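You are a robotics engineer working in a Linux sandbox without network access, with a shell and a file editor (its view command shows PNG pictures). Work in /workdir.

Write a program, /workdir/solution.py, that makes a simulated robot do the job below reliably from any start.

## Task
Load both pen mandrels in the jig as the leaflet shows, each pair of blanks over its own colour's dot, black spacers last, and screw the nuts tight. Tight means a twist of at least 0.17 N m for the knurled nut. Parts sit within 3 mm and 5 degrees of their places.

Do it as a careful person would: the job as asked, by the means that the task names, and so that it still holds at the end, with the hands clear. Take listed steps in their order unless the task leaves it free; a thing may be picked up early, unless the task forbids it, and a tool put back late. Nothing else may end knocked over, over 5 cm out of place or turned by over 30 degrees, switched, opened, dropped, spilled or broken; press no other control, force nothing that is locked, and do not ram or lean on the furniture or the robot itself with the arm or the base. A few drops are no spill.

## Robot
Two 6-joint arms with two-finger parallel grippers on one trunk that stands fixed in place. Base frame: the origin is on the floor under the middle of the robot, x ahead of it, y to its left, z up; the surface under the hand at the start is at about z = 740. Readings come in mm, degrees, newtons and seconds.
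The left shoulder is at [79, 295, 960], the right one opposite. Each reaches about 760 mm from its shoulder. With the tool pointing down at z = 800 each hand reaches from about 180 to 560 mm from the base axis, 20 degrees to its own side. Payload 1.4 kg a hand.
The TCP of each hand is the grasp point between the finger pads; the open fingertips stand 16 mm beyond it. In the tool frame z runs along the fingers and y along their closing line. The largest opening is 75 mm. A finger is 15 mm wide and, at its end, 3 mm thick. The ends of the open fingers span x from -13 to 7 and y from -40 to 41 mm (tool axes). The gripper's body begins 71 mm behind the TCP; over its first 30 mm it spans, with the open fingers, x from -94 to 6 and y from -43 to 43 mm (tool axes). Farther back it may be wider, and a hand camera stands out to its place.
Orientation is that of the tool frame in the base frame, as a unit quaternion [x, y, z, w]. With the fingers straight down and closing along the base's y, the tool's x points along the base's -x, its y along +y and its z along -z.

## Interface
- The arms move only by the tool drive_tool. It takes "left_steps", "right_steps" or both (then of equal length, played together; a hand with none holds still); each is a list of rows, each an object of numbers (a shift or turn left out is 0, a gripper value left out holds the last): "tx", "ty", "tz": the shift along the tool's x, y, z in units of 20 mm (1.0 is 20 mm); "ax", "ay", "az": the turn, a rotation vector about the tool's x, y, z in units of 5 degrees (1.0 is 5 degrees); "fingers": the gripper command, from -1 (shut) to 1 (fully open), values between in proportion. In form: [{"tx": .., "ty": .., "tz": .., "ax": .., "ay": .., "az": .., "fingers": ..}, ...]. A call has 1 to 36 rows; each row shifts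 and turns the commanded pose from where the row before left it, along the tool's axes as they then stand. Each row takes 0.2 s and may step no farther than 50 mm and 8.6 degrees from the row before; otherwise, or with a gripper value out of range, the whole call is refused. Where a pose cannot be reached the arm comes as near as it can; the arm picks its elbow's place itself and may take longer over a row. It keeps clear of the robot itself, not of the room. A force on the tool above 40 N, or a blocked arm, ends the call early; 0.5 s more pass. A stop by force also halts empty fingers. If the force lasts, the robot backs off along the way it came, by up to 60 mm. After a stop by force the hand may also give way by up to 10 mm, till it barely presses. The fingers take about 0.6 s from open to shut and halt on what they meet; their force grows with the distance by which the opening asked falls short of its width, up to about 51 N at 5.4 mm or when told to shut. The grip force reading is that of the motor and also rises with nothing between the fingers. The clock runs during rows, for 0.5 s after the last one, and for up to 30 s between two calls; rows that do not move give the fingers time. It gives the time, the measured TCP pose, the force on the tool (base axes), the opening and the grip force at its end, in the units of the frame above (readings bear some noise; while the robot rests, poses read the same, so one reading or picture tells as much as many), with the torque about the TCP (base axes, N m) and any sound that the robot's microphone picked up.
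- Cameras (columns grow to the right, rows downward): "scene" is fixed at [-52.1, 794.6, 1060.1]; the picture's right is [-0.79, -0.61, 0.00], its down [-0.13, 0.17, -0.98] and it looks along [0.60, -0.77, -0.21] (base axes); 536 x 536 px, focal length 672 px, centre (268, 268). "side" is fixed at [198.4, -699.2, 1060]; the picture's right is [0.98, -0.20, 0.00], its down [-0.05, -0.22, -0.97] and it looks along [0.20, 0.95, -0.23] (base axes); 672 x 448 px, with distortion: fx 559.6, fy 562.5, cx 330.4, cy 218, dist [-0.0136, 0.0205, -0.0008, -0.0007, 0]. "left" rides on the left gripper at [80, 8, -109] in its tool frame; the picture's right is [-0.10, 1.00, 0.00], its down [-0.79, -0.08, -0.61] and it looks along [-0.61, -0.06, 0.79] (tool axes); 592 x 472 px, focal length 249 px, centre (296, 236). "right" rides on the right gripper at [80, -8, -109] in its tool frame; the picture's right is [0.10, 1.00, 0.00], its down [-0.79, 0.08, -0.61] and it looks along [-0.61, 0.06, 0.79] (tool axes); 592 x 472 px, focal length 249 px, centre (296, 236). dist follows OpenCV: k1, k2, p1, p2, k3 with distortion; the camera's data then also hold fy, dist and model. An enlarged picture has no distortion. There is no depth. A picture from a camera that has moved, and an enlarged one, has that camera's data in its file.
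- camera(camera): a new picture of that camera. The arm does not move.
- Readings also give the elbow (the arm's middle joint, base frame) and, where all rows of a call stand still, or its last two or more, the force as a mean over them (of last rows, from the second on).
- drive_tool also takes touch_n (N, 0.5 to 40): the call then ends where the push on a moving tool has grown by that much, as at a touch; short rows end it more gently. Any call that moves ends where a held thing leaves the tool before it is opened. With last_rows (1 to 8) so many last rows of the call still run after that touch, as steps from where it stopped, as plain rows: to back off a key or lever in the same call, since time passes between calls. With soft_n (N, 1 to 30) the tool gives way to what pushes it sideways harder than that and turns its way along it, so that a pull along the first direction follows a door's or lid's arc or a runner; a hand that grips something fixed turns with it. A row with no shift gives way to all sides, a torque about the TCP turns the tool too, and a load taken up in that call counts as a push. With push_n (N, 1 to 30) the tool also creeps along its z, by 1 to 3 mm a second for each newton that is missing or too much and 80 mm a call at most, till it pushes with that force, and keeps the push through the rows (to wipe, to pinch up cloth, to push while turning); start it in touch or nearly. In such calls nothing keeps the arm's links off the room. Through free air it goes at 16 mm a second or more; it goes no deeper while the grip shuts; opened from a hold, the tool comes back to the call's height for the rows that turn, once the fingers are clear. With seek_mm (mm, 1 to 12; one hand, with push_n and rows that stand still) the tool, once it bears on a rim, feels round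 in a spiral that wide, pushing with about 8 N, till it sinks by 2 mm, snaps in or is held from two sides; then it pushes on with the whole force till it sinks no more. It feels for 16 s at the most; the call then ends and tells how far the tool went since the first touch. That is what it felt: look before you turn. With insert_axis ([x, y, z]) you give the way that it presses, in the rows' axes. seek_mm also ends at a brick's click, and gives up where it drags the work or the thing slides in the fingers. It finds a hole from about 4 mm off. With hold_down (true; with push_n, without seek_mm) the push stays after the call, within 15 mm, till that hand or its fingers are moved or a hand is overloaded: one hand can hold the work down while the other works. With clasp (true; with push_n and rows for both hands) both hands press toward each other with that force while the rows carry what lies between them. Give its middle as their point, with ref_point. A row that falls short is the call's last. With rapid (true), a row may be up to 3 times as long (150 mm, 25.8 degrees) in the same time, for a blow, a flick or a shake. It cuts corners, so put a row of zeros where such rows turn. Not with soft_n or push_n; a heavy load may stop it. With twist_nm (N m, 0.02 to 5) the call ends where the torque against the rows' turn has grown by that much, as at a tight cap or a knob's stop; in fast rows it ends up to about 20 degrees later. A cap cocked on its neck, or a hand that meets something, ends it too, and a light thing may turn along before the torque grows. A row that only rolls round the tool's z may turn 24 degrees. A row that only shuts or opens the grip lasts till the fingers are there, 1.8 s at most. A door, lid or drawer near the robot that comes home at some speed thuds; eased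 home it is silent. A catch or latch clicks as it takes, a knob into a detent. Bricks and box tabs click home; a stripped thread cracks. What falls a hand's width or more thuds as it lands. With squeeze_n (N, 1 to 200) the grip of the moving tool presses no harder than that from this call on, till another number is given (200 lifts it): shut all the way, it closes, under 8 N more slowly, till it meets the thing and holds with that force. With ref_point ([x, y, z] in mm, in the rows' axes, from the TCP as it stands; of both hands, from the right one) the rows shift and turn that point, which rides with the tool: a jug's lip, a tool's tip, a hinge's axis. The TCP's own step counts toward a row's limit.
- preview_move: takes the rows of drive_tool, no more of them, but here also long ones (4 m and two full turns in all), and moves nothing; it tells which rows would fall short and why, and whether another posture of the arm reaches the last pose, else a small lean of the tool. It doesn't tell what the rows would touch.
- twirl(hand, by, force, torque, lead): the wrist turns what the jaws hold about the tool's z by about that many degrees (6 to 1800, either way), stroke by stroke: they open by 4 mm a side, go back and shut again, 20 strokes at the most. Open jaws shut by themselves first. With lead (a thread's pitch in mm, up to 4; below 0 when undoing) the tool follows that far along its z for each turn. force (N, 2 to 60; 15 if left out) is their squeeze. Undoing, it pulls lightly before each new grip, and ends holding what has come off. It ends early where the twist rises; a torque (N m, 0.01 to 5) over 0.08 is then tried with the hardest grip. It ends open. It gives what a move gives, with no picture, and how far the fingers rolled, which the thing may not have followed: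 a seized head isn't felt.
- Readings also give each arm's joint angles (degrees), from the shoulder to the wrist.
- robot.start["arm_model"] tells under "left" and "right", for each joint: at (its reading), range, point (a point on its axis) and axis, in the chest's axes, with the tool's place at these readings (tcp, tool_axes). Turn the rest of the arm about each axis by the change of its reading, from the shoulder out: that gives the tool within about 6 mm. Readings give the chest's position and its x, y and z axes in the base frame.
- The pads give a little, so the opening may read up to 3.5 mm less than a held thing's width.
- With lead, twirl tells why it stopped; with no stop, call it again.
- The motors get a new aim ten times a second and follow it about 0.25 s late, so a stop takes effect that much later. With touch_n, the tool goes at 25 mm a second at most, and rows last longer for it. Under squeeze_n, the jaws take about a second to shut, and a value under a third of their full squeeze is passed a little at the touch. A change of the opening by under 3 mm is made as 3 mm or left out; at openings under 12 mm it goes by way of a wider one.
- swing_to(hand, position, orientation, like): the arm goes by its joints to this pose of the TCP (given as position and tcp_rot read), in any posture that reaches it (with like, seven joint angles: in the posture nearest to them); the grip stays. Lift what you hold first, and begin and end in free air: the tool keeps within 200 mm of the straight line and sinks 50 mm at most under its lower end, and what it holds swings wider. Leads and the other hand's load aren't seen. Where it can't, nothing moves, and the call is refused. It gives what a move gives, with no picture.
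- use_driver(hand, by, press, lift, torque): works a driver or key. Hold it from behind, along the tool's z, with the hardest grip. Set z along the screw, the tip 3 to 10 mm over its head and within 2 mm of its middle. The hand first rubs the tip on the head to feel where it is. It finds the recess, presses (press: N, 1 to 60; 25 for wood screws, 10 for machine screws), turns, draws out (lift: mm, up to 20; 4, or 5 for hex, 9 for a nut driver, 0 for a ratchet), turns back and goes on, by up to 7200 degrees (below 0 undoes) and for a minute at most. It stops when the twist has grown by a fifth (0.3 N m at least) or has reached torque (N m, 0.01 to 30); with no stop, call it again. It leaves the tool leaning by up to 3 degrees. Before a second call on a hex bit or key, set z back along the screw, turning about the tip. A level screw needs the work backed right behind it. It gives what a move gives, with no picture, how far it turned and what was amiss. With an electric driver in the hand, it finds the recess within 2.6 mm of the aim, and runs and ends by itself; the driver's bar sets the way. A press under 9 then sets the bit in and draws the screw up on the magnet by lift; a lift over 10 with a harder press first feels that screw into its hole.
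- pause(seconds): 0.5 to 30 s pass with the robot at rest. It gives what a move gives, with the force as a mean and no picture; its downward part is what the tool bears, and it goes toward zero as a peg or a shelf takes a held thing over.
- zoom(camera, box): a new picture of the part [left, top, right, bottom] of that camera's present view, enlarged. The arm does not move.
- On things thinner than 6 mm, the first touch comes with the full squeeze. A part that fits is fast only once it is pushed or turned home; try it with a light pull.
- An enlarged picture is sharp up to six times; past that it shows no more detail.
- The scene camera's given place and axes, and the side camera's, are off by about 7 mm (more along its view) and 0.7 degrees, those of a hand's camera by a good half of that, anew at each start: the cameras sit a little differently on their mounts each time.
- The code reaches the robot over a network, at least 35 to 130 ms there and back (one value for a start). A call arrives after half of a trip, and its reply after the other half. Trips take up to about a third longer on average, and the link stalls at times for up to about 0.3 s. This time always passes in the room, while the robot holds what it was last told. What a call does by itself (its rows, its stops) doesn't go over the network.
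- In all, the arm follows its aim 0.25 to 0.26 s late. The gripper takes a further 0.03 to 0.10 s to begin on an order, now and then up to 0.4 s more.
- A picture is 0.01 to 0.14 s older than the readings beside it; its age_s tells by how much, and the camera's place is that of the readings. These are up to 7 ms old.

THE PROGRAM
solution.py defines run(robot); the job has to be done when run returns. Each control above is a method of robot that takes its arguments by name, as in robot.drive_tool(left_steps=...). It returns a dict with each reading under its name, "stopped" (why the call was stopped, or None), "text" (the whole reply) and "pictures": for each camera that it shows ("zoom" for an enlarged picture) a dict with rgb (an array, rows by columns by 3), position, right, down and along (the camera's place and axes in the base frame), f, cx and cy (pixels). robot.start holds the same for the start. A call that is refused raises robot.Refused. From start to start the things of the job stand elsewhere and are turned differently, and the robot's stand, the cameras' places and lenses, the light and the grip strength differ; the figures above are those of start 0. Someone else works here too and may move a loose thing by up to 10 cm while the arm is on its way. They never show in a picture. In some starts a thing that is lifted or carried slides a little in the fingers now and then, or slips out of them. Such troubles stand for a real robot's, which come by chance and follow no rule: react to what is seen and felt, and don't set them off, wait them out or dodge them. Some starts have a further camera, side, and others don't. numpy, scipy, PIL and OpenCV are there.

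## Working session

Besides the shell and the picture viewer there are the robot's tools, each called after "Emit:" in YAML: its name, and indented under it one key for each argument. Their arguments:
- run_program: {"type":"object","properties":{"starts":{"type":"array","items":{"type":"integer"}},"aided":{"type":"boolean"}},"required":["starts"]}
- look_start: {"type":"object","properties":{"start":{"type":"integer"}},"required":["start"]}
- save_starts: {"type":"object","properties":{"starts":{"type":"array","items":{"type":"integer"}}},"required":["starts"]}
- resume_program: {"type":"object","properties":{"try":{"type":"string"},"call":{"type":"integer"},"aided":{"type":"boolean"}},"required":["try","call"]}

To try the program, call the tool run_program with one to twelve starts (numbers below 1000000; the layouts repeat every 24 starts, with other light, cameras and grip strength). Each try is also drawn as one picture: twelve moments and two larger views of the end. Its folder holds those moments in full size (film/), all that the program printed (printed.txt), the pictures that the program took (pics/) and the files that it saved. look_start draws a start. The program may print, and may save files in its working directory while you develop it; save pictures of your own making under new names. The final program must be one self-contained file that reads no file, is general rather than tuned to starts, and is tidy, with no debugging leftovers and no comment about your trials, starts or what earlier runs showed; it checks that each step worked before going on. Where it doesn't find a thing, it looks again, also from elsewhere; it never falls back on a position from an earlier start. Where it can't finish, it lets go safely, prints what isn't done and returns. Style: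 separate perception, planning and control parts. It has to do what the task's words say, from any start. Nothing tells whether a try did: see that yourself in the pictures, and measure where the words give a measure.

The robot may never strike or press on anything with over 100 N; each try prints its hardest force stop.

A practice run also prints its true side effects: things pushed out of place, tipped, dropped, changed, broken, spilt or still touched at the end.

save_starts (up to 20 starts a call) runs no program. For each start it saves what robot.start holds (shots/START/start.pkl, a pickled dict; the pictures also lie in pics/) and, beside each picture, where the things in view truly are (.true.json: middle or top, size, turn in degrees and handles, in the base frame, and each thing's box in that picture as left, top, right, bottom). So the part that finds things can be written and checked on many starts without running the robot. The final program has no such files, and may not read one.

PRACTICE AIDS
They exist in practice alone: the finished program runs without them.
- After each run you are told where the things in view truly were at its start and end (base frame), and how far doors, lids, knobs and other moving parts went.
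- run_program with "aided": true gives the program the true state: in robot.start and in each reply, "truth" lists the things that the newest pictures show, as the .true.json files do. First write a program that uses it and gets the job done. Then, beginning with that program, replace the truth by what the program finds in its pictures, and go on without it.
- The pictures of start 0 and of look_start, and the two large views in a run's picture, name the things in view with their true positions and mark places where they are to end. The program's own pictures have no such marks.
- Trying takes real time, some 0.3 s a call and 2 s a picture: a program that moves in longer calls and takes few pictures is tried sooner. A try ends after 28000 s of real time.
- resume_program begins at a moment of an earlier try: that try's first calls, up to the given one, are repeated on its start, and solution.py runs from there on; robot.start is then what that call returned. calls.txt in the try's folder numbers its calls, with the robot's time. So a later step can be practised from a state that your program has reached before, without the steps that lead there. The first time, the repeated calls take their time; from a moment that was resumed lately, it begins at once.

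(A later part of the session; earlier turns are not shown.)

```bash
cd /workdir && cat src/g_skills.py src/h_job.py
```

```text
# ======================================================================================
# Skills
# ======================================================================================

SQUEEZE = {"mandrel": 200, "nut": 30}
USUAL_SQUEEZE, WRENCH_SQUEEZE = 22, 45
SNUG, TIGHT = 0.13, 0.28                                 # N m; the job asks for 0.17 at least
NUT_GAP = 46.0
READY = 7.0                                              # over the tip, which a held part then leaves in sight


def collar_of(mandrel, sunk=0.0):
    return replace(mandrel, feature=partial(collar_contour, sunk=sunk), pivot=60.0)


def tip_of(stack):
    bare = COLLAR_TOP + sum(part.height for part in stack.bodies[1:]) + 3
    return replace(stack.bodies[0], feature=partial(tip_contour, bare=max(bare, MANDREL - 40)), pivot=MANDREL - 6)


class Worker:
    """What one arm can do with the parts."""

    def __init__(self, arm, world):
        self.arm, self.world = arm, world

    # ---- Looking

    def look(self, body, radius, turning=(0, 0, 0), farther=0.03, least=0.55, held=False):
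        """A close look at a body that lies within radius mm of where it is thought to be."""
        arm = self.arm
        view = arm.close_view(contour(body, arm.frame.eye)[0], radius)
        screens = [other for other in self.world.of_kind("mandrel", *PARTS) if level_distance(other.at, body.at) > 14
                   and level_distance(other.at, view.eye) < level_distance(body.at, view.eye)]
        for screen in screens + [arm.held] if arm.load and not held else screens:
            for hull in hulls_of(screen):
                view.hide(hull)
        found = locate(body, view, radius, turning, farther)
        if found.score < least:
            raise Trouble(f"the {body.kind} is not seen where it should be")
        return Fix(found, unit(found.middle - view.eye), 1.0 if body.kind in PARTS or body.feature else 2.0, view)

    def holds(self):
        return self.arm.load is not None and -4 < self.arm.gap - width_of(self.arm.load) < 2.5

    def look_at_load(self):
        """Correct where the held thing sits between the fingers."""
        arm = self.arm
        if not self.holds():
            raise Trouble(f"the {arm.load.kind} is not in the hand")
        fix = self.look(arm.held, 6, farther=0.0, least=0.4, held=True)
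        found = combined([Fix(arm.held, fix.sight, 0.5), replace(fix, along=1.6)], 0.5)
        found = found.moved(np.cross(fix.sight, np.cross(fix.body.middle - found.middle, fix.sight)))
        arm.load = found.posed(np.linalg.inv(arm.pose) @ found.pose)

    def holding(self, pose):
        """The tool's pose that puts the held thing at this one."""
        return pose @ np.linalg.inv(self.arm.load.pose)

    # ---- Taking

    def close_on(self, body):
        arm = self.arm
        arm.shut(SQUEEZE.get(body.kind, USUAL_SQUEEZE))
        if not -4 < arm.gap - width_of(body) < 2.5:
            raise Trouble(f"the fingers did not close on the {body.kind} as they should")
        load = body.posed(np.linalg.inv(arm.pose) @ body.pose)
        askew = wrap(bearing(load.axes[1]), 90) * (body.kind in BLANKS)
        arm.load = load.moved([0, -load.middle[1], 0], askew * load.axes[:, 2])

    def take_mandrel(self, mandrel, grip, azimuth):
        arm, tool = self.arm, grip.tool(azimuth)
        arm.open(30)
        arm.travel(arm.reach(shifted(mandrel.pose @ tool, -STAND_OFF * forward(mandrel.pose @ tool))))
        fixes = [self.look(collar_of(mandrel), 12, 6 * UP)]
        arm.straight(fixes[0].body.pose @ tool)
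        found = combined(fixes + [self.look(fixes[0].body, 5, 3 * UP)])
        arm.settle(found.pose @ tool, 1.0, 2.5)
        self.close_on(found)
        self.world.bodies.remove(mandrel)
        arm.straight(shifted(arm.pose, (SHANK + 22) * UP))
        arm.load.feature, arm.load.pivot = shank_contour, 45.0
        self.look_at_load()

    def take_part(self, part, grip, azimuth):
        arm, tool, hover = self.arm, grip.tool(azimuth), hover_height(part, grip) * UP
        turning = 4 * UP * (part.kind in BLANKS)
        arm.open(width_of(part) + 2 * JAW_ROOM)
        arm.travel(arm.reach(shifted(part.pose @ tool, hover)))
        fixes = [self.look(part, 9, turning)]
        found = combined([Fix(part, UP, 0.0), *fixes], 3.0)
        arm.settle(shifted(found.pose @ tool, hover), 2.0, 6.0, 2.0)
        arm.straight(arm.above(found.pose @ tool, 5), step=7)
        for _ in range(3):
            with suppress(Trouble):                      # from this low, a neighbour may hide it
                fixes.append(self.look(found, 5, farther=0.0, least=0.45))
                found = combined(fixes)
            ready = arm.above(found.pose @ tool, 5)
            if np.hypot(*arm.miss(ready)[:2]) < 1.5:
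                break
            arm.settle(ready, 1.1, 2.5, 1.5)
        arm.nod(0.5 - arm.miss(found.pose @ tool)[2])
        print("   pick", arm.miss(found.pose @ tool)[:3])
        self.close_on(found)
        self.world.bodies.remove(part)
        arm.straight(shifted(arm.pose, hover + 10 * UP))
        self.look_at_load()

    # ---- Fitting

    def upright_at(self, place, azimuth):
        """The pose of the held thing, upright at a place, with the fingers pointing along azimuth."""
        own = np.linalg.inv(self.arm.load.pose)
        return pose_of(place, yawed(azimuth - bearing(forward(own))))

    def bring(self, pose, step=6.0):
        """Move the held thing straight to a pose; returns how far above it the thing stays."""
        self.arm.straight(self.holding(pose), step=step)
        return self.arm.held.at[2] - pose[2, 3]

    def let_go(self):
        arm = self.arm
        arm.open(width_of(arm.load) + 2 * JAW_ROOM + 2)
        arm.straight(shifted(arm.pose, -STAND_OFF * forward(arm.pose)))

    def put_down(self, spot, grip, azimuth):
        arm = self.arm
        goal = self.holding(self.upright_at(spot, azimuth))
        hover = (hover_height(arm.load, grip) + 5) * UP
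        arm.travel(arm.reach(shifted(goal, hover)))
        self.look_at_load()
        goal = self.holding(self.upright_at(spot, azimuth))
        arm.straight(arm.above(goal, 6), step=7)
        arm.nod(3 - arm.miss(goal)[2])
        part = replace(arm.held, at=arm.held.at * [1, 1, 0] + TABLE * UP, axes=yawed(arm.held.yaw))
        arm.open(width_of(part) + 2 * JAW_ROOM)
        self.world.bodies.append(part)
        arm.straight(shifted(arm.pose, hover), step=7)
        self.look(part, 6, 4 * UP * (part.kind in BLANKS))

    def find_socket(self, stack, tool):
        """Place a socket by looking past the held mandrel on both sides."""
        socket, ahead, fixes = Body("socket", stack.socket, self.world.jig.axes), forward(tool), []
        for side in (45, -45):
            self.arm.travel(self.arm.reach(shifted(tool, side * np.cross(UP, ahead) - 70 * ahead)))
            fixes.append(self.look(socket, 9))
        return combined(fixes)

    def insert_mandrel(self, stack, azimuth):
        arm, jig = self.arm, self.world.jig
        axes = self.upright_at(stack.socket, azimuth)[:3, :3]
        axes = yawed(wrap(jig.yaw - bearing(axes[:, 0]), 60)) @ axes
        over = self.holding(pose_of(stack.socket + 18 * UP, axes))
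        socket = self.find_socket(stack, over)
        arm.travel(arm.reach(self.holding(pose_of(socket.at + 14 * UP, axes))))
        self.look_at_load()
        mouth = pose_of(socket.at, axes)
        for offset in feeling_round(2.5):
            arm.settle(self.holding(shifted(mouth, offset + 3 * UP)), 0.8, 3.0, point=arm.load.at)
            if self.bring(shifted(mouth, offset - 22 * UP)) < 6.5:
                break
            self.bring(shifted(mouth, offset + 4 * UP))
        else:
            raise Trouble("the mandrel does not enter the socket")
        depth = SHANK + SOCKET_DEPTH
        for twist in (0, 5, -5, 10, -10, 18, -18, 0):
            left = self.bring(pose_of(socket.at - (depth + 4) * UP, yawed(twist) @ axes))
            if left < 7.5:
                break
        self.let_go()
        mandrel = Body("mandrel", socket.at - depth * UP, jig.axes)
        stack.bodies.append(mandrel)
        self.world.bodies.append(mandrel)
        found = self.look(collar_of(mandrel, SOCKET_DEPTH + 2), 14, 30 * UP).body
        if found.at[2] - mandrel.at[2] > 5:
            stack.bodies.clear()
            mandrel.at, mandrel.axes = mandrel.at + SOCKET_DEPTH * UP, found.axes
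            raise Trouble("the mandrel stands too high in its socket")

    def aim_at_tip(self, stack, azimuth, offset, fixes):
        """Hold the part over the rod, from where a nod puts it on the tip."""
        arm = self.arm
        for attempt in range(6):
            tip = combined(fixes)
            ready = arm.above(self.holding(self.upright_at(tip.top + offset, azimuth)), READY)
            miss = arm.miss(ready, arm.load.at)
            if attempt == 0:
                arm.straight(ready)
                self.look_at_load()
            elif np.hypot(*miss[:2]) < 0.8 and abs(miss[2]) < 2.5:
                break
            else:
                arm.settle(ready, 0.5, 2.0, point=arm.load.at)
            fixes.append(self.look(tip, 3, least=0.15))
        stack.shift(tip.top - stack.bodies[0].top)

    def engage(self, stack, azimuth):
        """Put the held part's bore over the rod's tip."""
        arm, tip = self.arm, tip_of(stack)
        arm.travel(arm.reach(self.holding(self.upright_at(tip.top + 26 * UP, azimuth))))
        fixes = [self.look(tip, 8, least=0.15)]
        for ahead in (0.0, 0.0, -2.0, 2.0, -3.5, 3.5):
            self.aim_at_tip(stack, azimuth, ahead * heading(azimuth), fixes)
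            top = stack.bodies[0].top
            arm.nod(arm.held.at[2] - top[2] + 9)
            print("   engage", ahead, arm.held.at - top, np.array([(f.body.top - top) @ f.sight for f in fixes]).round(1))
            if top[2] - arm.held.at[2] > 4.5:
                return
            arm.nod(-14)
        raise Trouble(f"the {arm.load.kind} does not go onto the rod")

    def leave_on(self, stack, part):
        """Let a part go on the rod, and see that it sits where it should."""
        self.let_go()
        mandrel = stack.bodies[0]
        fix = self.look(part, 8, 9 * UP * (part.kind in BLANKS), least=0.0)
        low = mandrel.local(part.at)[2]
        rod = replace(mandrel, feature=partial(rod_contour, low=low + 2, high=low + part.height - 1), pivot=low + 5)
        bare = match(rod.moved((fix.body.at - part.at) * [1, 1, 0]), fix.view, 3, 0.3)
        print("   seated %.2f bare %.2f" % (fix.body.score, bare or 0), fix.body.at - part.at, "yaw %.0f" % wrap(fix.body.yaw - self.world.jig.yaw, 90))
        stack.bodies.append(part)
        self.world.bodies.append(part)

    def thread_part(self, stack, azimuth):
        arm = self.arm
        self.engage(stack, azimuth)
        top, seat = stack.bodies[0].top, stack.seat(arm.load)
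        start, part = self.holding(self.upright_at(top, azimuth)), arm.load.posed(self.upright_at(seat, azimuth))
        depth = free_depth(arm, start, top[2] - seat[2] - 2, self.world)
        with suppress(Stopped):
            arm.straight(shifted(start, -depth * UP))
        print("   lowered", "%.0f of %.0f" % (depth, top[2] - seat[2]), arm.miss(shifted(start, -depth * UP))[:3].round(1))
        self.leave_on(stack, part)

    # ---- The nut

    def start_nut(self, stack, azimuth):
        """Slide the nut down to where the thread takes it, and give it its first turn."""
        arm = self.arm
        self.engage(stack, azimuth)
        seat = stack.bodies[0].point([0, 0, NUT_START])
        nut, start = arm.load.posed(self.upright_at(seat, azimuth)), self.holding(self.upright_at(seat - UP, azimuth))
        with suppress(Stopped):
            arm.nod(arm.held.at[2] - seat[2] + 3)
            arm.swing(start, seat, 0, free_turn(arm, start, seat, self.world.solids(stack.bodies)), twist_nm=SNUG)
        self.leave_on(stack, nut)

    def wrench(self, start, centre):
        """Turn a snug nut in small steps; tells whether its twist then reached the mark."""
        arm = self.arm
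        arm.swing(start, centre, 0, -6, 3)
        idle = max(0.0, float(arm.reading("torque")[2]))
        arm.shut(WRENCH_SQUEEZE)
        twists = []
        for angle in np.arange(-6, -28, -2.0):
            arm.swing(start, centre, angle, angle - 2)
            twists.append(arm.reading("torque")[2] - idle)
            if twists[-1] > TIGHT or twists[-1] < max(twists) - 0.06:
                break
        print("   wrench idle %.2f" % idle, np.array(twists), arm.gap)
        return twists[-1] > TIGHT

    def screw_down(self, stack, grip, azimuth):
        """Turn the nut stroke by stroke till it is tight."""
        arm, nut, tool = self.arm, stack.bodies[-1], grip.tool(azimuth)
        nut.axes = np.eye(3)
        arm.open(NUT_GAP)
        arm.travel(arm.reach(shifted(nut.pose @ tool, -STAND_OFF * forward(tool))))
        stack.shift((self.look(nut, 8, least=0.35).body.at - nut.at))
        arm.straight(nut.pose @ tool)
        sweep = free_turn(arm, nut.pose @ tool, nut.at, self.world.solids(stack.bodies))
        snug, turn = False, 0.0
        for stroke in range(int(12 * 360 / max(-sweep, 30))):
            if stroke % 3 == 0:
                arm.resync()
                with suppress(Trouble):
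                    found = self.look(nut, 4, farther=0.0, least=0.35).body
                    stack.shift((found.at - nut.at) * [0.5, 0.5, 1])
            start = nut.pose @ tool
            arm.settle(start, 1.8, 3.0, 2.0, tries=5)
            try:
                if snug:
                    stack.tight, snug = self.wrench(start, nut.at), False
                else:
                    arm.shut(USUAL_SQUEEZE)
                    arm.swing(start, nut.at, 0, sweep, twist_nm=SNUG)
            except Stopped:
                snug = True
            angle = -arm.miss(start)[5]
            print("   stroke", stroke, "%.0f" % angle, arm.gap, arm.reading("torque")[2], "snug" * snug)
            turn, nut.at = turn + angle, nut.at + angle / 360 * PITCH * UP
            arm.open(NUT_GAP)
            if stack.tight:
                return arm.straight(shifted(arm.pose, -STAND_OFF * forward(arm.pose)))
            arm.swing(start, nut.at, angle, 0, 8)
        raise Trouble("the nut does not get tight")

# ======================================================================================
# The job
# ======================================================================================

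class Job:
    MOST_SETBACKS = 14

    def __init__(self, robot):
        self.world = World()
        self.arms = [Arm(robot, side, self.world) for side in ("left", "right")]
        self.survey, self.worker = Survey(self.arms, self.world), None

    def call_up(self, arm):
        self.survey.take_turn(arm)
        self.worker = Worker(arm, self.world)
        return self.worker

    def carry_out(self, transfer):
        worker, body, goal = self.call_up(transfer.arm), transfer.body, transfer.goal
        (worker.take_mandrel if body.kind == "mandrel" else worker.take_part)(body, transfer.grip, transfer.taking)
        if isinstance(goal, Body):
            return worker.put_down(goal.at, transfer.grip, goal.yaw + transfer.leaving)
        fit_in = {"mandrel": worker.insert_mandrel, "nut": worker.start_nut}.get(body.kind, worker.thread_part)
        for attempts_left in (2, 1, 0):
            try:
                return fit_in(goal, self.world.jig.yaw + transfer.leaving)
            except Trouble as trouble:
                if not (attempts_left and worker.holds()):
                    raise
                print(f"Trying again: {trouble}.")
                worker.arm.back_off()

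    def step(self):
        """Do the next thing that is left to do."""
        for stack in self.world.stacks:
            if stack.needs is None and not stack.tight:
                arm, grip, azimuth = best_wrench(self.arms, self.world, stack)
                return self.call_up(arm).screw_down(stack, grip, azimuth)
        self.transfer = next_transfer(self.arms, self.world)
        if self.transfer is None:
            raise Trouble("no hand can get at the next part")
        self.carry_out(self.transfer)

    def recover(self):
        """Get the hand free after a setback, and the map right again."""
        arm, transfer = self.worker.arm, self.transfer
        if self.worker.holds():
            arm.back_off()
            self.worker.put_down(transfer.body.at, transfer.grip, transfer.body.yaw + transfer.taking)
            return
        arm.open(min(arm.gap + 2 * JAW_ROOM, FULL_GAP))
        arm.back_off()
        self.survey.review(transfer.body.at)

    def work(self):
        self.survey.run()
        setbacks = 0
        while not all(stack.tight for stack in self.world.stacks):
            try:
                self.step()
            except Trouble as trouble:
                setbacks += 1
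                if setbacks > self.MOST_SETBACKS:
                    raise
                print(f"Setback: {trouble}.")
                self.recover()

    def finish(self):
        for arm in self.arms:
            with suppress(Trouble):
                arm.park()


def run(robot):
    job = Job(robot)
    try:
        job.work()
    except Trouble as trouble:
        print(f"Not done: {trouble}.")
    job.finish()
```

```bash
cd /workdir && cat dev/hooks.py dev/lib.py dev/ev_plan.py dev/ev_why.py dev/ev_hand.py dev/build.py dev/sub.py dev/x_m2.py dev/x_survey.py
```

```text
import pickle, os, time, io, glob, traceback, json
from PIL import Image
np.set_printoptions(precision=2,suppress=True,linewidth=200)
class Counter:
    def __init__(s,robot): s.__dict__.update(robot=robot,n=0,start=robot.start,Refused=robot.Refused,t=robot.start['time_s'],truth=robot.start.get('truth'),last=robot.start)
    def __getattr__(s,k):
        f=getattr(s.robot,k)
        def g(*a,**kw):
            s.n+=1; r=f(*a,**kw); s.t=r.get('time_s',s.t)
            if 'left_position' in r: s.last=r
            if r.get('truth'): s.truth=r['truth']
            return r
        return g
NAMES=('Body','View','Shot','Chain','World','Arm','Survey','Job','Transfer','Grip','Stack','Worker','Lookout')
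class P(pickle.Pickler):
    def persistent_id(s,o):
        if type(o).__name__=='Counter': return 'robot'
        if type(o).__name__=='function' and o.__name__ in globals(): return o.__name__
        if isinstance(o,type) and o.__name__ in NAMES : return o.__name__
    def reducer_override(s,o):
        if type(o).__name__ in NAMES and not isinstance(o,type):
            import copyreg
            d={k:v for k,v in o.__dict__.items() if k!='edges'}
            if 'rgb' in d: d['rgb']=cv2.imencode('.png',d['rgb'])[1].tobytes()
            return copyreg._reconstructor,(type(o),object,None),d
        return NotImplemented
def dump(o,name):
    with open(name,'wb') as f: P(f).dump(o)
def undump(name,robot=None):
    class U(pickle.Unpickler):
        def persistent_load(s,k): return robot if k=='robot' else globals()[k]
    def setstate(s,d):
        s.__dict__.update(d)
        if isinstance(s.rgb,bytes): s.rgb=cv2.imdecode(np.frombuffer(s.rgb,np.uint8),-1)
    View.__setstate__=setstate
    return U(open(name,'rb')).load()
VERBOSE=[1]; LOG=[]; SEEN=[0]
def _wrap():
    global locate
    g,t,l=Arm.glide,Arm.tap,locate
    def glide(s,way,*a,**k):
        b=s.joints; g(s,way,*a,**k); LOG.append(('glide',s.side,b,np.array(way),s.aim,s.joints,s.chain.loads(s.joints),s.load.kind if s.load else None,s.bias(s.joints)))
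    def tap(s,w):
        b=s.joints; st=s.stiction.copy(); t(s,w); LOG.append(('tap',s.side,b,w,st,s.joints,s.chain.loads(b),s.load.kind if s.load else None,s.bias(s.joints)))
    def loc(body,view,*a,**k):
        f=l(body,view,*a,**k)
        if os.getcwd().count('/runs/') or os.path.exists('pics'):
            img=view.rgb.copy()
            for u in view.project(contour(f,view.eye,3)[0]):
                if np.abs(u).max()<1e4: cv2.circle(img,tuple(np.round(u*8).astype(int)),6,(0,255,0),-1,cv2.LINE_AA,3)
            img=np.ascontiguousarray(img[::-1,::-1]); cv2.putText(img,'%s %.2f'%(f.kind,f.score),(5,460),0,.7,(255,0,0),2)
            if VERBOSE[0]: print('  see',SEEN[0]+1,f.kind,f.middle-body.middle,turn_of(f.axes@body.axes.T).round(1),'%.2f'%f.score)
            SEEN[0]+=1; Image.fromarray(img).save('see_%03d.jpg'%SEEN[0],quality=88); v=copy(view); v.forget(); LOG.append(('see',SEEN[0],body,f,v,a,k))
        return f
    Arm.glide,Arm.tap,locate=glide,tap,loc
_wrap()
def snap(robot,name,cam='scene',box=None):
    p=(robot.zoom(camera=cam,box=box)['pictures']['zoom'] if box else robot.camera(camera=cam)['pictures'][cam]); Image.fromarray(np.asarray(p['rgb'])).save(name+'.png')
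def resumed(robot,path):
    """state saved by an earlier try"""
    robot=Counter(robot); return robot,undump('/workdir/runs/'+path,robot)
def draw(view,pts,col=(0,255,0),img=None,k=1):
    img=cv2.resize(view.rgb,None,fx=k,fy=k,interpolation=cv2.INTER_CUBIC) if img is None else img
    for u in (view.project(pts)+.5)*k-.5:
        if np.abs(u).max()<1e4: cv2.circle(img,tuple(np.round(u*8).astype(int)),6,col,-1,cv2.LINE_AA,3)
    return img
import glob,pickle,json,sys,time,os
from PIL import Image
for p in sorted(glob.glob('/workdir/src/[a-z]_*.py')): exec(compile(open(p).read(),p,'exec'))
np.set_printoptions(precision=2,suppress=True,linewidth=200)
def start(i): return pickle.load(open('/workdir/shots/%d/start.pkl'%i,'rb'))
def kind_of(n): return next((k for k in PARTS if k in n),'mandrel')
def things(i):
    th={}
    for f in glob.glob('/workdir/shots/%d/pics/*.true.json'%i):
        for t in json.load(open(f))['things']: th[(t['name'],tuple(t['centre']))]=t
    return list(th.values())
def load(f):
    c=pickle.load(open(f+'.pkl','rb')); c['rgb']=np.array(Image.open(f+'.png')); return c
def draw(view,pts,col=(0,255,0),img=None,k=1):
    img=cv2.resize(view.rgb,None,fx=k,fy=k,interpolation=cv2.INTER_CUBIC) if img is None else img
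    for u in (view.project(pts)+.5)*k-.5:
        if np.abs(u).max()<1e4: cv2.circle(img,tuple(np.round(u*8).astype(int)),6,col,-1,cv2.LINE_AA,3)
    return img
exec(open('/workdir/dev/lib.py').read())
class Fake:
    def __init__(s,st): s.start=st
def world_of(st):
    W=World(); T=things(st); M=[t for t in T if 'mandrel' in t['name']]; ax=yawed(M[0]['yaw']+90.); c=np.mean([t['centre'] for t in M],0)*[1,1,0]+740*UP
    W.clutter=[column(c+[-110,185,0],125)]
    W.jig=Body('jig',c+ax@[-30,-250,0],ax,colours=('yellow','purple')); W.bodies=[W.jig,Body('rack',c,ax)]
    for t in T:
        k=kind_of(t['name']); W.bodies.append(Body(k,np.r_[t['centre'][:2],751 if k=='mandrel' else 740.],ax if k=='mandrel' else yawed(float(t['yaw']))))
    W.stacks=[Stack(W.jig,s) for s in (1,-1)]; W.mark_spots()
    return W
if __name__=='__main__':
  for st in map(int,sys.argv[1:]) if sys.argv[1:] else range(24):
    W=world_of(st); R=Fake(start(st)); arms=[Arm(R,h,W) for h in ('left','right')]; out=[]; t=time.time()
    for n in range(30):
        if all(s.needs is None for s in W.stacks): break
        T=next_transfer(arms,W)
        if not T: out.append('STUCK '+str([s.needs for s in W.stacks])+str([b.at[:2].round() for s in W.stacks for b in W.loose(s.needs)])); break
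        b=T.body; o='%s%s%d:%.0f'%(b.kind[:2],T.arm.side[0].upper(),T.grip.tilt,T.cost)
        if isinstance(T.goal,Body): out.append('[%s>%d,%d]'%(o,*T.goal.at[:2])); W.bodies.remove(b); W.bodies.append(T.goal)
        else: out.append(o+('*' if b.kind in BLANKS and T.leaving%90 else '')); b.at=T.goal.seat(b); b.axes=W.jig.axes; T.goal.bodies.append(b)
    print(st,' '.join(out),'%.0fs'%(time.time()-t))
exec(open('/workdir/dev/ev_plan.py').read().split("if __name__")[0])
def why(arms,W,p,tilts=(4,12,20,27,34,41,48)):
    for a in arms:
        rows=[]
        for t in tilts:
            g=Grip(t,38,(0,0,7)) if p.kind in BLANKS else Grip(t,9,(1.5,0,12)); az=np.arange(-120,121,10.); P=pose_of(p.at,np.eye(3))@g.tool(az); sol=W.solids([p]); H=hover_height(p,g)
            j,ok=a.chain.solve(P); j2,ok2=a.chain.solve(shifted(P,H*UP)); c=np.minimum(clearance(a.chain,j,sol,width_of(p)+12,table=False),clearance(a.chain,j2,sol,width_of(p)+12,table=False)); h=hidden_share(a.chain,shifted(P,H*UP)[None],p,sol)[0]
            rows.append(''.join('.' if not(o and o2) else 'C' if x<-3 else 'c' if x<3 else 'H' if y>.3 else '#' for o,o2,x,y in zip(ok,ok2,c,h)))
        if set(''.join(rows))!={'.'}: print('  ',a.side[0],*rows)
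if __name__=='__main__':
  for st,xy in ((9,(561,21)),(10,(631,54)),(14,(634,128)),(14,(661,186)),(16,(539,208)),(16,(632,152)),(21,(530,45))):
    W=world_of(st); W.clutter=[]; R=Fake(start(st)); arms=[Arm(R,h,W) for h in ('left','right')]; p=min(W.bodies,key=lambda b:level_distance(b.at,np.r_[xy,0])); print(st,p.kind,p.at[:2],round(wrap(p.yaw,90)))
    why(arms,W.changed(W.loose(*PARTS)),p); print('   later'); why(arms,shut_in(arms,W)[1],p)
exec(open('/workdir/dev/lib.py').read()); exec(open('/workdir/dev/hooks.py').read())
out,ch=undump(sorted(glob.glob('runs/*/hand.pkl'))[-1])
for n,(v,j,P) in enumerate(out):
    img=cv2.resize((255*(v.rgb/255.)**.6).astype(np.uint8),None,fx=2,fy=2,interpolation=cv2.INTER_CUBIC); c,r=arm_balls(ch,j,27.); m=np.zeros(img.shape[:2],np.uint8)
    for p,q,d in zip(v.project(c),r,v.depth(c)): cv2.circle(m,tuple(np.round(p*2).astype(int)),int(round(2*q*v.focal/d)),255,-1)
    cv2.drawContours(img,cv2.findContours(m,cv2.RETR_LIST,cv2.CHAIN_APPROX_NONE)[0],-1,(0,255,0),1)
    cv2.circle(img,tuple(np.round(v.project((P@ch.mount())[:3,3])*2).astype(int)),4,(255,0,0),-1); print(2*v.focal/v.depth(P[:3,3]),P[:3,:3].T@unit(P[:3,3]+100*UP-v.eye))
    Image.fromarray(img[100:1000,150:1000]).save('/tmp/h%d.png'%n)
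import sys,glob
parts=sorted(glob.glob('/workdir/src/[a-z]_*.py'))
s='\n'.join(open(p).read().rstrip('\n')+'\n' for p in parts)
for extra in sys.argv[1:]:
    s+='\n\n'+open('/workdir/dev/%s.py'%extra).read()
open('/workdir/solution.py','w').write(s)
compile(s,'solution.py','exec'); print(len(s.splitlines()),'lines')
import glob
def sub(key,a,b,n=1):
    path=glob.glob('/workdir/src/%s_*.py'%key)[0] if len(key)==1 else key
    s=open(path).read(); assert a in s,(path,a); open(path,'w').write(s.replace(a,b,n))
def between(key,a,b,new):
    path=glob.glob('/workdir/src/%s_*.py'%key)[0] if len(key)==1 else key
    s=open(path).read(); i=s.index(a); j=s.index(b,i) if b else len(s); open(path,'w').write(s[:i]+new+s[j:])
def run(robot):
    robot,S=resumed(robot,'017_start0/survey.pkl'); W=S.world; stacks=[Stack(W.jig,s) for s in (1,-1)]
    for a in S.arms: a.drift=np.zeros(6); del a.__dict__['bias']
    try:
     for kind in ('mandrel','steel','blank','brass','blank','steel','spacer'):
      VERBOSE[0]=0
      for st in stacks:
        k=st.colour if kind=='blank' else kind
        T=direct_transfer(S.arms,W,[m for m in W.of_kind(k) if not any(m in s.bodies for s in stacks)],st); S.take_turn(T.arm); w=Worker(T.arm,W); print(k,T.arm.side[0],T.grip.tilt,T.leaving,robot.n,SEEN[0])
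        if k=='mandrel': w.take_mandrel(T.body,T.grip,T.taking); w.insert_mandrel(st,T.leaving)
        else: w.take_part(T.body,T.grip,T.taking); w.thread_part(st,T.leaving); VERBOSE[0]=0
    except Exception as e: print(repr(e),traceback.extract_tb(e.__traceback__)[-2][1:3])
    snap(robot,'sc','scene',[150,170,370,390])
    dump((S,stacks),'state.pkl'); dump(LOG,'log.pkl'); print(robot.n)
def run(robot):
    robot=Counter(robot); world=World(); arms=[Arm(robot,s,world) for s in ('left','right')]; S=Survey(arms,world); t=time.process_time()
    try: S.run()
    except Exception: traceback.print_exc()
    dump(S,'survey.pkl'); print('shots',len(S.shots),'bodies',len(world.bodies),'calls',robot.n,'t',robot.t,'cpu %.0f'%(time.process_time()-t))
    arm=arms[0]; rng=np.random.default_rng(0); log=[]
    for arm in arms:
        S.take_turn(arm); s=np.sign(arm.chain.points[0,1])
        for r,z,tilt in ((330,1050,30),(450,1040,45),(560,1040,52)):
            T=pose_of(arm.chain.points[0]*[1,1,0]+heading(-s*25)*r+z*UP,tool_axes(-s*25,tilt)); arm.travel(arm.reach(T)); out=[arm.miss(T)[:3].round(1)]
            for k in range(5):
                G=shifted(T,rng.normal(size=3)*12); arm.straight(G); m=arm.miss(G); n=robot.n; ok=arm.settle(G,.5,1.5); out.append('%.1f/%.1f:%d%s'%(np.hypot(*m[:2]),m[2],robot.n-n,'' if ok else '!'))
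            print(arm.side[0],r,*out)
        print(arm.stiction.ravel().round(1))
```

```bash
cd /workdir && sed -n 1,330p src/b_perception.py
```

```text
# ======================================================================================
# Perception
# ======================================================================================

def sample(image, pixels):
    """The image's values at any array of pixel places; zero outside of it."""
    flat = pixels.reshape(-1, 2).astype(np.float32)
    count = len(flat)
    width = max(1, min(count, 4096))
    padded = np.zeros((count + -count % width, 2), np.float32)
    padded[:count] = flat
    values = cv2.remap(image, padded.reshape(-1, width, 2), None, cv2.INTER_LINEAR)
    return values.reshape(len(padded), -1)[:count].reshape(pixels.shape[:-1] + image.shape[2:])


class Edges:
    """Strength and direction of the colour edges in an image."""

    def __init__(self, rgb, mask):
        self.colour = cv2.GaussianBlur(np.log(rgb.astype(np.float32) + 20), (0, 0), 1.0)
        across = cv2.Sobel(self.colour, -1, 1, 0, scale=1 / 8)
        down = cv2.Sobel(self.colour, -1, 0, 1, scale=1 / 8)
        add = np.ones((1, 3), np.float32)
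        xx, yy, xy = (cv2.transform(p, add) for p in (across * across, down * down, across * down))
        self.tensor = np.dstack([xx, yy, xy])
        self.noise = float(max(6 * np.median((xx + yy)[::5, ::5]), 2e-4))
        self.direction = np.dstack([xx - yy, 2 * xy]) / (xx + yy + self.noise)[..., None]
        if mask is not None:
            self.direction[mask > 0] = 0

    def agreement(self, pixels, normals):
        """Near 1 where an edge runs across the normal, near 0 on plain or jumbled ground."""
        seen, x, y = sample(self.direction, pixels), normals[..., 0], normals[..., 1]
        return seen[..., 0] * (x * x - y * y) + seen[..., 1] * 2 * x * y

    def nearest(self, pixels, normals, reach):
        """How far along each normal the next edge lies, and how clear it is."""
        steps = np.arange(-reach, reach + 0.01, 0.5)
        tensor = sample(self.tensor, pixels[:, None] + normals[:, None] * steps[:, None])
        x, y = normals[:, :1], normals[:, 1:]
        slope = np.sqrt(np.maximum(0, tensor[..., 0] * x * x + tensor[..., 1] * y * y
                                   + 2 * tensor[..., 2] * x * y))
        peaks = np.zeros_like(slope)
        inner = slope[:, 1:-1]
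        peaks[:, 1:-1] = inner * ((inner >= slope[:, :-2]) & (inner > slope[:, 2:]))
        merit = peaks / (peaks + 2 * self.noise ** 0.5) * np.exp(-0.85 * (steps / reach) ** 2)
        best, rows = np.clip(merit.argmax(1), 1, len(steps) - 2), np.arange(len(pixels))
        a, b, c = (slope[rows, best + k] for k in (-1, 0, 1))
        between = np.clip(0.5 * (a - c) / np.minimum(a - 2 * b + c, -1e-9), -1, 1)
        power = peaks[rows, best] ** 2
        return steps[best] + 0.5 * between, power / (power + self.noise)


class View:
    """A picture with the pose of its camera; `mask` is set where the hand hides the scene."""

    def __init__(self, picture):
        self.rgb = np.asarray(picture["rgb"])
        self.focal = picture["f"]
        self.centre = np.array([picture["cx"], picture["cy"]]) - 0.5
        self.pose = pose_of(picture["position"],
                            turned(turn_of(np.c_[picture["right"], picture["down"], picture["along"]])))
        self.mask = None

    eye = property(lambda self: self.pose[:3, 3])
    axes = property(lambda self: self.pose[:3, :3])
    size = property(lambda self: np.array(self.rgb.shape[1::-1]))

    @cached_property
    def edges(self):
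        return Edges(self.rgb, self.mask)

    def forget(self):
        self.__dict__.pop("edges", None)

    def cut(self, points, border=25):
        """The part of the view round these points; None if few of them are in it."""
        shown = self.shows(points)
        if shown.mean() < 0.3:
            return None
        pixels = self.project(points[shown])
        low = np.maximum(pixels.min(0) - border, 0).astype(int)
        window = tuple(slice(low[k], int(pixels[:, k].max() + border)) for k in (1, 0))
        part = copy(self)
        part.forget()
        part.rgb, part.centre = self.rgb[window], self.centre - low
        part.mask = None if self.mask is None else self.mask[window].copy()
        return part

    def reduced(self, share):
        """The same view with fewer pixels."""
        small, size = copy(self), np.round(self.size * share).astype(int)
        small.forget()
        small.rgb = cv2.resize(self.rgb, size, interpolation=cv2.INTER_AREA)
        small.mask = None if self.mask is None else cv2.resize(self.mask, size, interpolation=cv2.INTER_AREA)
        small.focal, small.centre = self.focal * size[0] / self.size[0], (self.centre + 0.5) * size / self.size - 0.5
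        return small

    def hide(self, points):
        """Mask what lies behind the hull of these points."""
        if self.mask is None:
            self.mask = np.zeros(self.rgb.shape[:2], np.uint8)
        if self.depth(points).min() > 10:
            cv2.fillConvexPoly(self.mask, cv2.convexHull(self.project(points).astype(np.int32)), 255)

    def depth(self, points):
        return (points - self.eye) @ self.axes[:, 2]

    def project(self, points):
        local = (points - self.eye) @ self.axes
        return self.centre + self.focal * local[..., :2] / np.maximum(local[..., 2:], 1.0)

    def ray(self, pixels):
        slope = (np.asarray(pixels, float) - self.centre) / self.focal
        return np.concatenate([slope, np.ones_like(slope[..., :1])], -1) @ self.axes.T

    def at_height(self, pixels, height):
        ray = self.ray(pixels)
        return self.eye + ray * (height - self.eye[2]) / np.minimum(ray[..., 2:], -1e-3)

    def open_at(self, pixels):
        inside = ((pixels > 2) & (pixels < self.size - 3)).all(-1)
        return inside if self.mask is None else inside & (sample(self.mask, pixels) == 0)

    def shows(self, points):
        return self.open_at(self.project(points)) & (self.depth(points) > 20)

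    def trace(self, points, tangents):
        """Pixels and normals of a contour."""
        pixels = self.project(points)
        along = unit(self.project(points + 0.05 * tangents) - pixels)
        return pixels, np.stack([-along[..., 1], along[..., 0]], -1)


# ---- Contours: points with tangents in a thing's own axes, as seen from an eye ---------

def arc(radius, height, count, middle=0.0, half=180.0, centre=(0.0, 0.0)):
    angle = np.radians(middle + half * (2 * (np.arange(count) + 0.5) / count - 1))
    cos, sin = np.cos(angle), np.sin(angle)
    return np.c_[centre[0] + radius * cos, centre[1] + radius * sin, np.full(count, height),
                 -sin, cos, np.zeros(count)]


def line(start, end, count):
    start, way = np.array(start, float), np.subtract(end, start)
    share = (np.arange(count)[:, None] + 0.5) / count
    return np.c_[start + way * share, np.tile(unit(way), (count, 1))]


def flanks(radius, low, high, eye, count):
    """The two lines that bound a cylinder."""
    half = np.arccos(min(1.0, radius / np.hypot(*eye[:2])))
    angles = np.arctan2(eye[1], eye[0]) + np.array([-half, half])
    return [line([x, y, low], [x, y, high], count)
            for x, y in zip(radius * np.cos(angles), radius * np.sin(angles))]


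def polygon(flat, sides, centre=(0.0, 0.0)):
    """Corners of a regular polygon that has a side facing along y."""
    angle = np.pi / 2 + (np.arange(sides) + 0.5) * 2 * np.pi / sides
    return centre + np.c_[np.cos(angle), np.sin(angle)] * flat / np.cos(np.pi / sides)


def prism(corners, low, high, eye, count, upright, rounding=0.0):
    """The visible rims and the bounding edges of a prism."""
    following = np.roll(corners, -1, 0)
    way = following - corners
    facing = (eye[0] - corners[:, 0]) * way[:, 1] - (eye[1] - corners[:, 1]) * way[:, 0] > 0
    lines = []
    for i, (a, b) in enumerate(zip(corners, following)):
        lines += [line([*a, z], [*b, z], count)
                  for z, exposed in ((high, eye[2] > high), (low, eye[2] < low))
                  if exposed or facing[i]]
        if facing[i] != facing[i - 1]:
            a = a - rounding * unit(a)
            lines.append(line([*a, low], [*a, high], upright))
    return lines


def rims(profile, eye, count):
    """The edges of a turned shape that face the eye; its profile runs outward, up and inward."""
    faces, lines = unit(np.diff(profile, axis=0)), []
    for corner, pair in zip(profile[1:], zip(faces, faces[1:])):
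        ring = arc(*corner, count)
        sight = unit(eye - ring[:, :3])
        outward = sight[:, 0] * ring[:, 4] - sight[:, 1] * ring[:, 3]
        lines.append(ring[np.maximum(*[rise * outward - run * sight[:, 2] for run, rise in pair]) > 0.03])
    return lines


def outer_lines(profile, eye, count):
    """The lines that bound a slender turned shape on both sides."""
    side = unit(np.cross(UP, eye))
    return [line(sign * r * side + low * UP, sign * s * side + high * UP, count)
            for (r, low), (s, high) in zip(profile, profile[1:]) for sign in (-1, 1)]


def part_contour(kind, eye, detail):
    radius, height = PARTS[kind]
    toward = bearing(eye)
    if kind in BLANKS:
        lines = prism(polygon(radius, 4), 0.1, height - 0.1, eye, 4 * detail, 9 * detail, 0.4)
    elif detail > 2:
        inner, low, high = radius - CHAMFERS[kind], CHAMFERS[kind], height - CHAMFERS[kind]
        lines = flanks(radius, low, high, eye, 4 * detail) + rims(
            [(0, 0), (inner, 0), (radius, low), (radius, high), (inner, height), (0, height)], eye, 16 * detail)
    else:
        half = np.degrees(np.arccos(min(1.0, radius / np.hypot(*eye[:2]))))
        lines = flanks(radius, 0.5, height - 0.5, eye, 4 * detail)
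        for z, exposed in ((height - 0.15, eye[2] > height), (0.15, eye[2] < 0)):
            lines.append(arc(radius - 0.15, z, 20 * detail) if exposed
                         else arc(radius - 0.15, z, 10 * detail, toward, half))
    for z, inward in ((height, -0.85), (0.0, 0.85)):
        steepness = (z - eye[2]) * np.sign(inward) / np.hypot(*eye[:2])
        if steepness > 0.04 and detail == 1:
            lines.append(arc((BORE + BORE_MOUTH) / 2, z + inward / 2, 8))
        elif steepness > 0.04:
            lines += [arc(BORE_MOUTH, z, 6 * detail)] + [arc(BORE, z + inward, 3 * detail, toward + 180, 70)] * int(steepness > 0.2)
    return lines


def tip_contour(eye, detail, bare):
    """The upper end of a mandrel, down to the height bare."""
    shoulder = MANDREL - THREAD
    thread = [(3.0 if k % 2 else 2.47, MANDREL - 1.1 - k * PITCH / 2) for k in range(28, -1, -1)]
    lines = outer_lines(thread, eye, 1) + outer_lines([thread[-1], (1.92, MANDREL)], eye, detail)
    lines += rims([thread[-1], (1.92, MANDREL), (0, MANDREL)], eye, 6 * detail)
    lines.append(arc(ROD_RADIUS, shoulder, 5 * detail, bearing(eye), 70))
    if bare < shoulder - 3:
        lines += flanks(ROD_RADIUS, bare, shoulder, eye, int((shoulder - bare) * detail / 3))
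    return lines


def rod_contour(eye, detail, low, high):
    return flanks(ROD_RADIUS, low, high, eye, 6 * detail)


def collar_contour(eye, detail, sunk=0.0):
    """A mandrel's hexagon, less what is sunk in a socket, with a piece of its rod."""
    corners, lines = polygon(COLLAR_FLAT, 6), flanks(ROD_RADIUS, COLLAR_TOP + 2, COLLAR_TOP + 24, eye, 5 * detail)
    lines += [edge for edge in prism(corners, SHANK + 0.5 + sunk, COLLAR_TOP - 2, eye, 2 * detail, 6 * detail)
              if not sunk or edge[-1, 2] > SHANK + 1 + sunk]
    return lines + [edge for edge in prism(corners * 0.84, COLLAR_TOP - 0.1, COLLAR_TOP, eye, 2 * detail, 1)
                    if len(edge) > 1 and edge[0, 2] > COLLAR_TOP - 0.05]


def shank_contour(eye, detail):
    """A mandrel's hexagon and the taper under it."""
    return (collar_contour(eye, detail) + [arc(SHANK_END, 0.3, 6 * detail, bearing(eye), 80)]
            + outer_lines([(SHANK_END, 1), (SHANK_RADIUS - 0.1, SHANK - 5)], eye, 10 * detail))


def socket_contour(eye, detail):
    """The chamfered mouth of a socket, with its dot."""
    lines = [arc(DOT_RADIUS, 0, 10 * detail, centre=(-DOT_OFFSET, 0))]
    for flat, z in ((SOCKET_MOUTH, 0.0), (SOCKET_MOUTH - 2, -2.0)):
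        corners = polygon(flat, 6)
        lines += [line([*a, z], [*b, z], 3 * detail) for a, b in zip(corners, np.roll(corners, -1, 0))
                  if z == 0 or unit(a + b) @ unit(eye[:2]) < -0.3]
    return lines


def jig_contour(eye, detail):
    x, y = JIG_HALF
    z = JIG_HEIGHT - 0.8
    lines = [line([s * x, 4 - y, z], [s * x, y - 4, z], 12 * detail) for s in (-1, 1)]
    for side in (-1, 1):
        lines.append(line([4 - x, side * y, z], [x - 4, side * y, z], 6 * detail))
        lines.append(arc(DOT_RADIUS, JIG_HEIGHT, 12 * detail, centre=(-DOT_OFFSET, side * SOCKET_OFFSET)))
        corners = polygon(SOCKET_MOUTH, 6, np.array([0, side * SOCKET_OFFSET]))
        lines += [line([*a, JIG_HEIGHT], [*b, JIG_HEIGHT], 2 * detail)
                  for a, b in zip(corners, np.roll(corners, -1, 0))]
    return lines


def whole(body, eye, detail):
    if body.kind == "jig":
        return jig_contour(eye, detail)
    if body.kind == "socket":
        return socket_contour(eye, detail)
    if body.kind == "mandrel":
        return flanks(ROD_RADIUS, COLLAR_TOP + 3, MANDREL - THREAD, eye, 12 * detail)
    return part_contour(body.kind, eye, detail)


def contour(body, eye, detail=1):
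    """Points and tangents, in the base frame, of the edges that a body shows to an eye."""
    eye = body.local(eye)
    lines = np.vstack(body.feature(eye, detail) if body.feature else whole(body, eye, detail))
    return body.point(lines[:, :3]), lines[:, 3:] @ body.axes.T


# ---- Matching contours with pictures ---------------------------------------------------

def match(body, view, detail=1, least=0.6):
    """How well the picture shows the body's contour; None if too little of it is in view."""
    points, tangents = contour(body, view.eye, detail)
    shown = view.shows(points)
    if shown.mean() < least:
        return None
    return float(view.edges.agreement(*view.trace(points, tangents))[shown].mean())


def fit(body, views, spread, reaches=(4, 3, 2, 2), detail=2):
    """Move a body so that its contour lies on the edges in the views.

    spread tells how far the pose may be off: three shifts and three turns about its middle.
    """
    spread = np.maximum(np.array(spread, float), 1e-4)
    moved = np.zeros(6)
    for reach in reaches:
        slopes, gaps, weights = [np.zeros((0, 6))], [[]], [[]]
        for view in views:
            points, tangents = contour(body, view.eye, detail)
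            shown = view.shows(points)
            if shown.sum() < 6:
                continue
            points = points[shown]
            pixels, normals = view.trace(points, tangents[shown])
            gap, weight = view.edges.nearest(pixels, normals, reach)
            local = (points - view.eye) @ view.axes
            inward = -(normals * local[:, :2]).sum(1) / local[:, 2]
            shift = (np.c_[normals, inward] * view.focal / local[:, 2:]) @ view.axes.T
            slopes.append(np.c_[shift, np.radians(np.cross(points - body.middle, shift))])
            gaps.append(gap)
            weights.append(weight)
        slope, gap, weight = np.vstack(slopes), np.concatenate(gaps), np.concatenate(weights)
        step = np.zeros(6)
        for scale in (reach, reach / 2, reach / 3, reach / 3):
```

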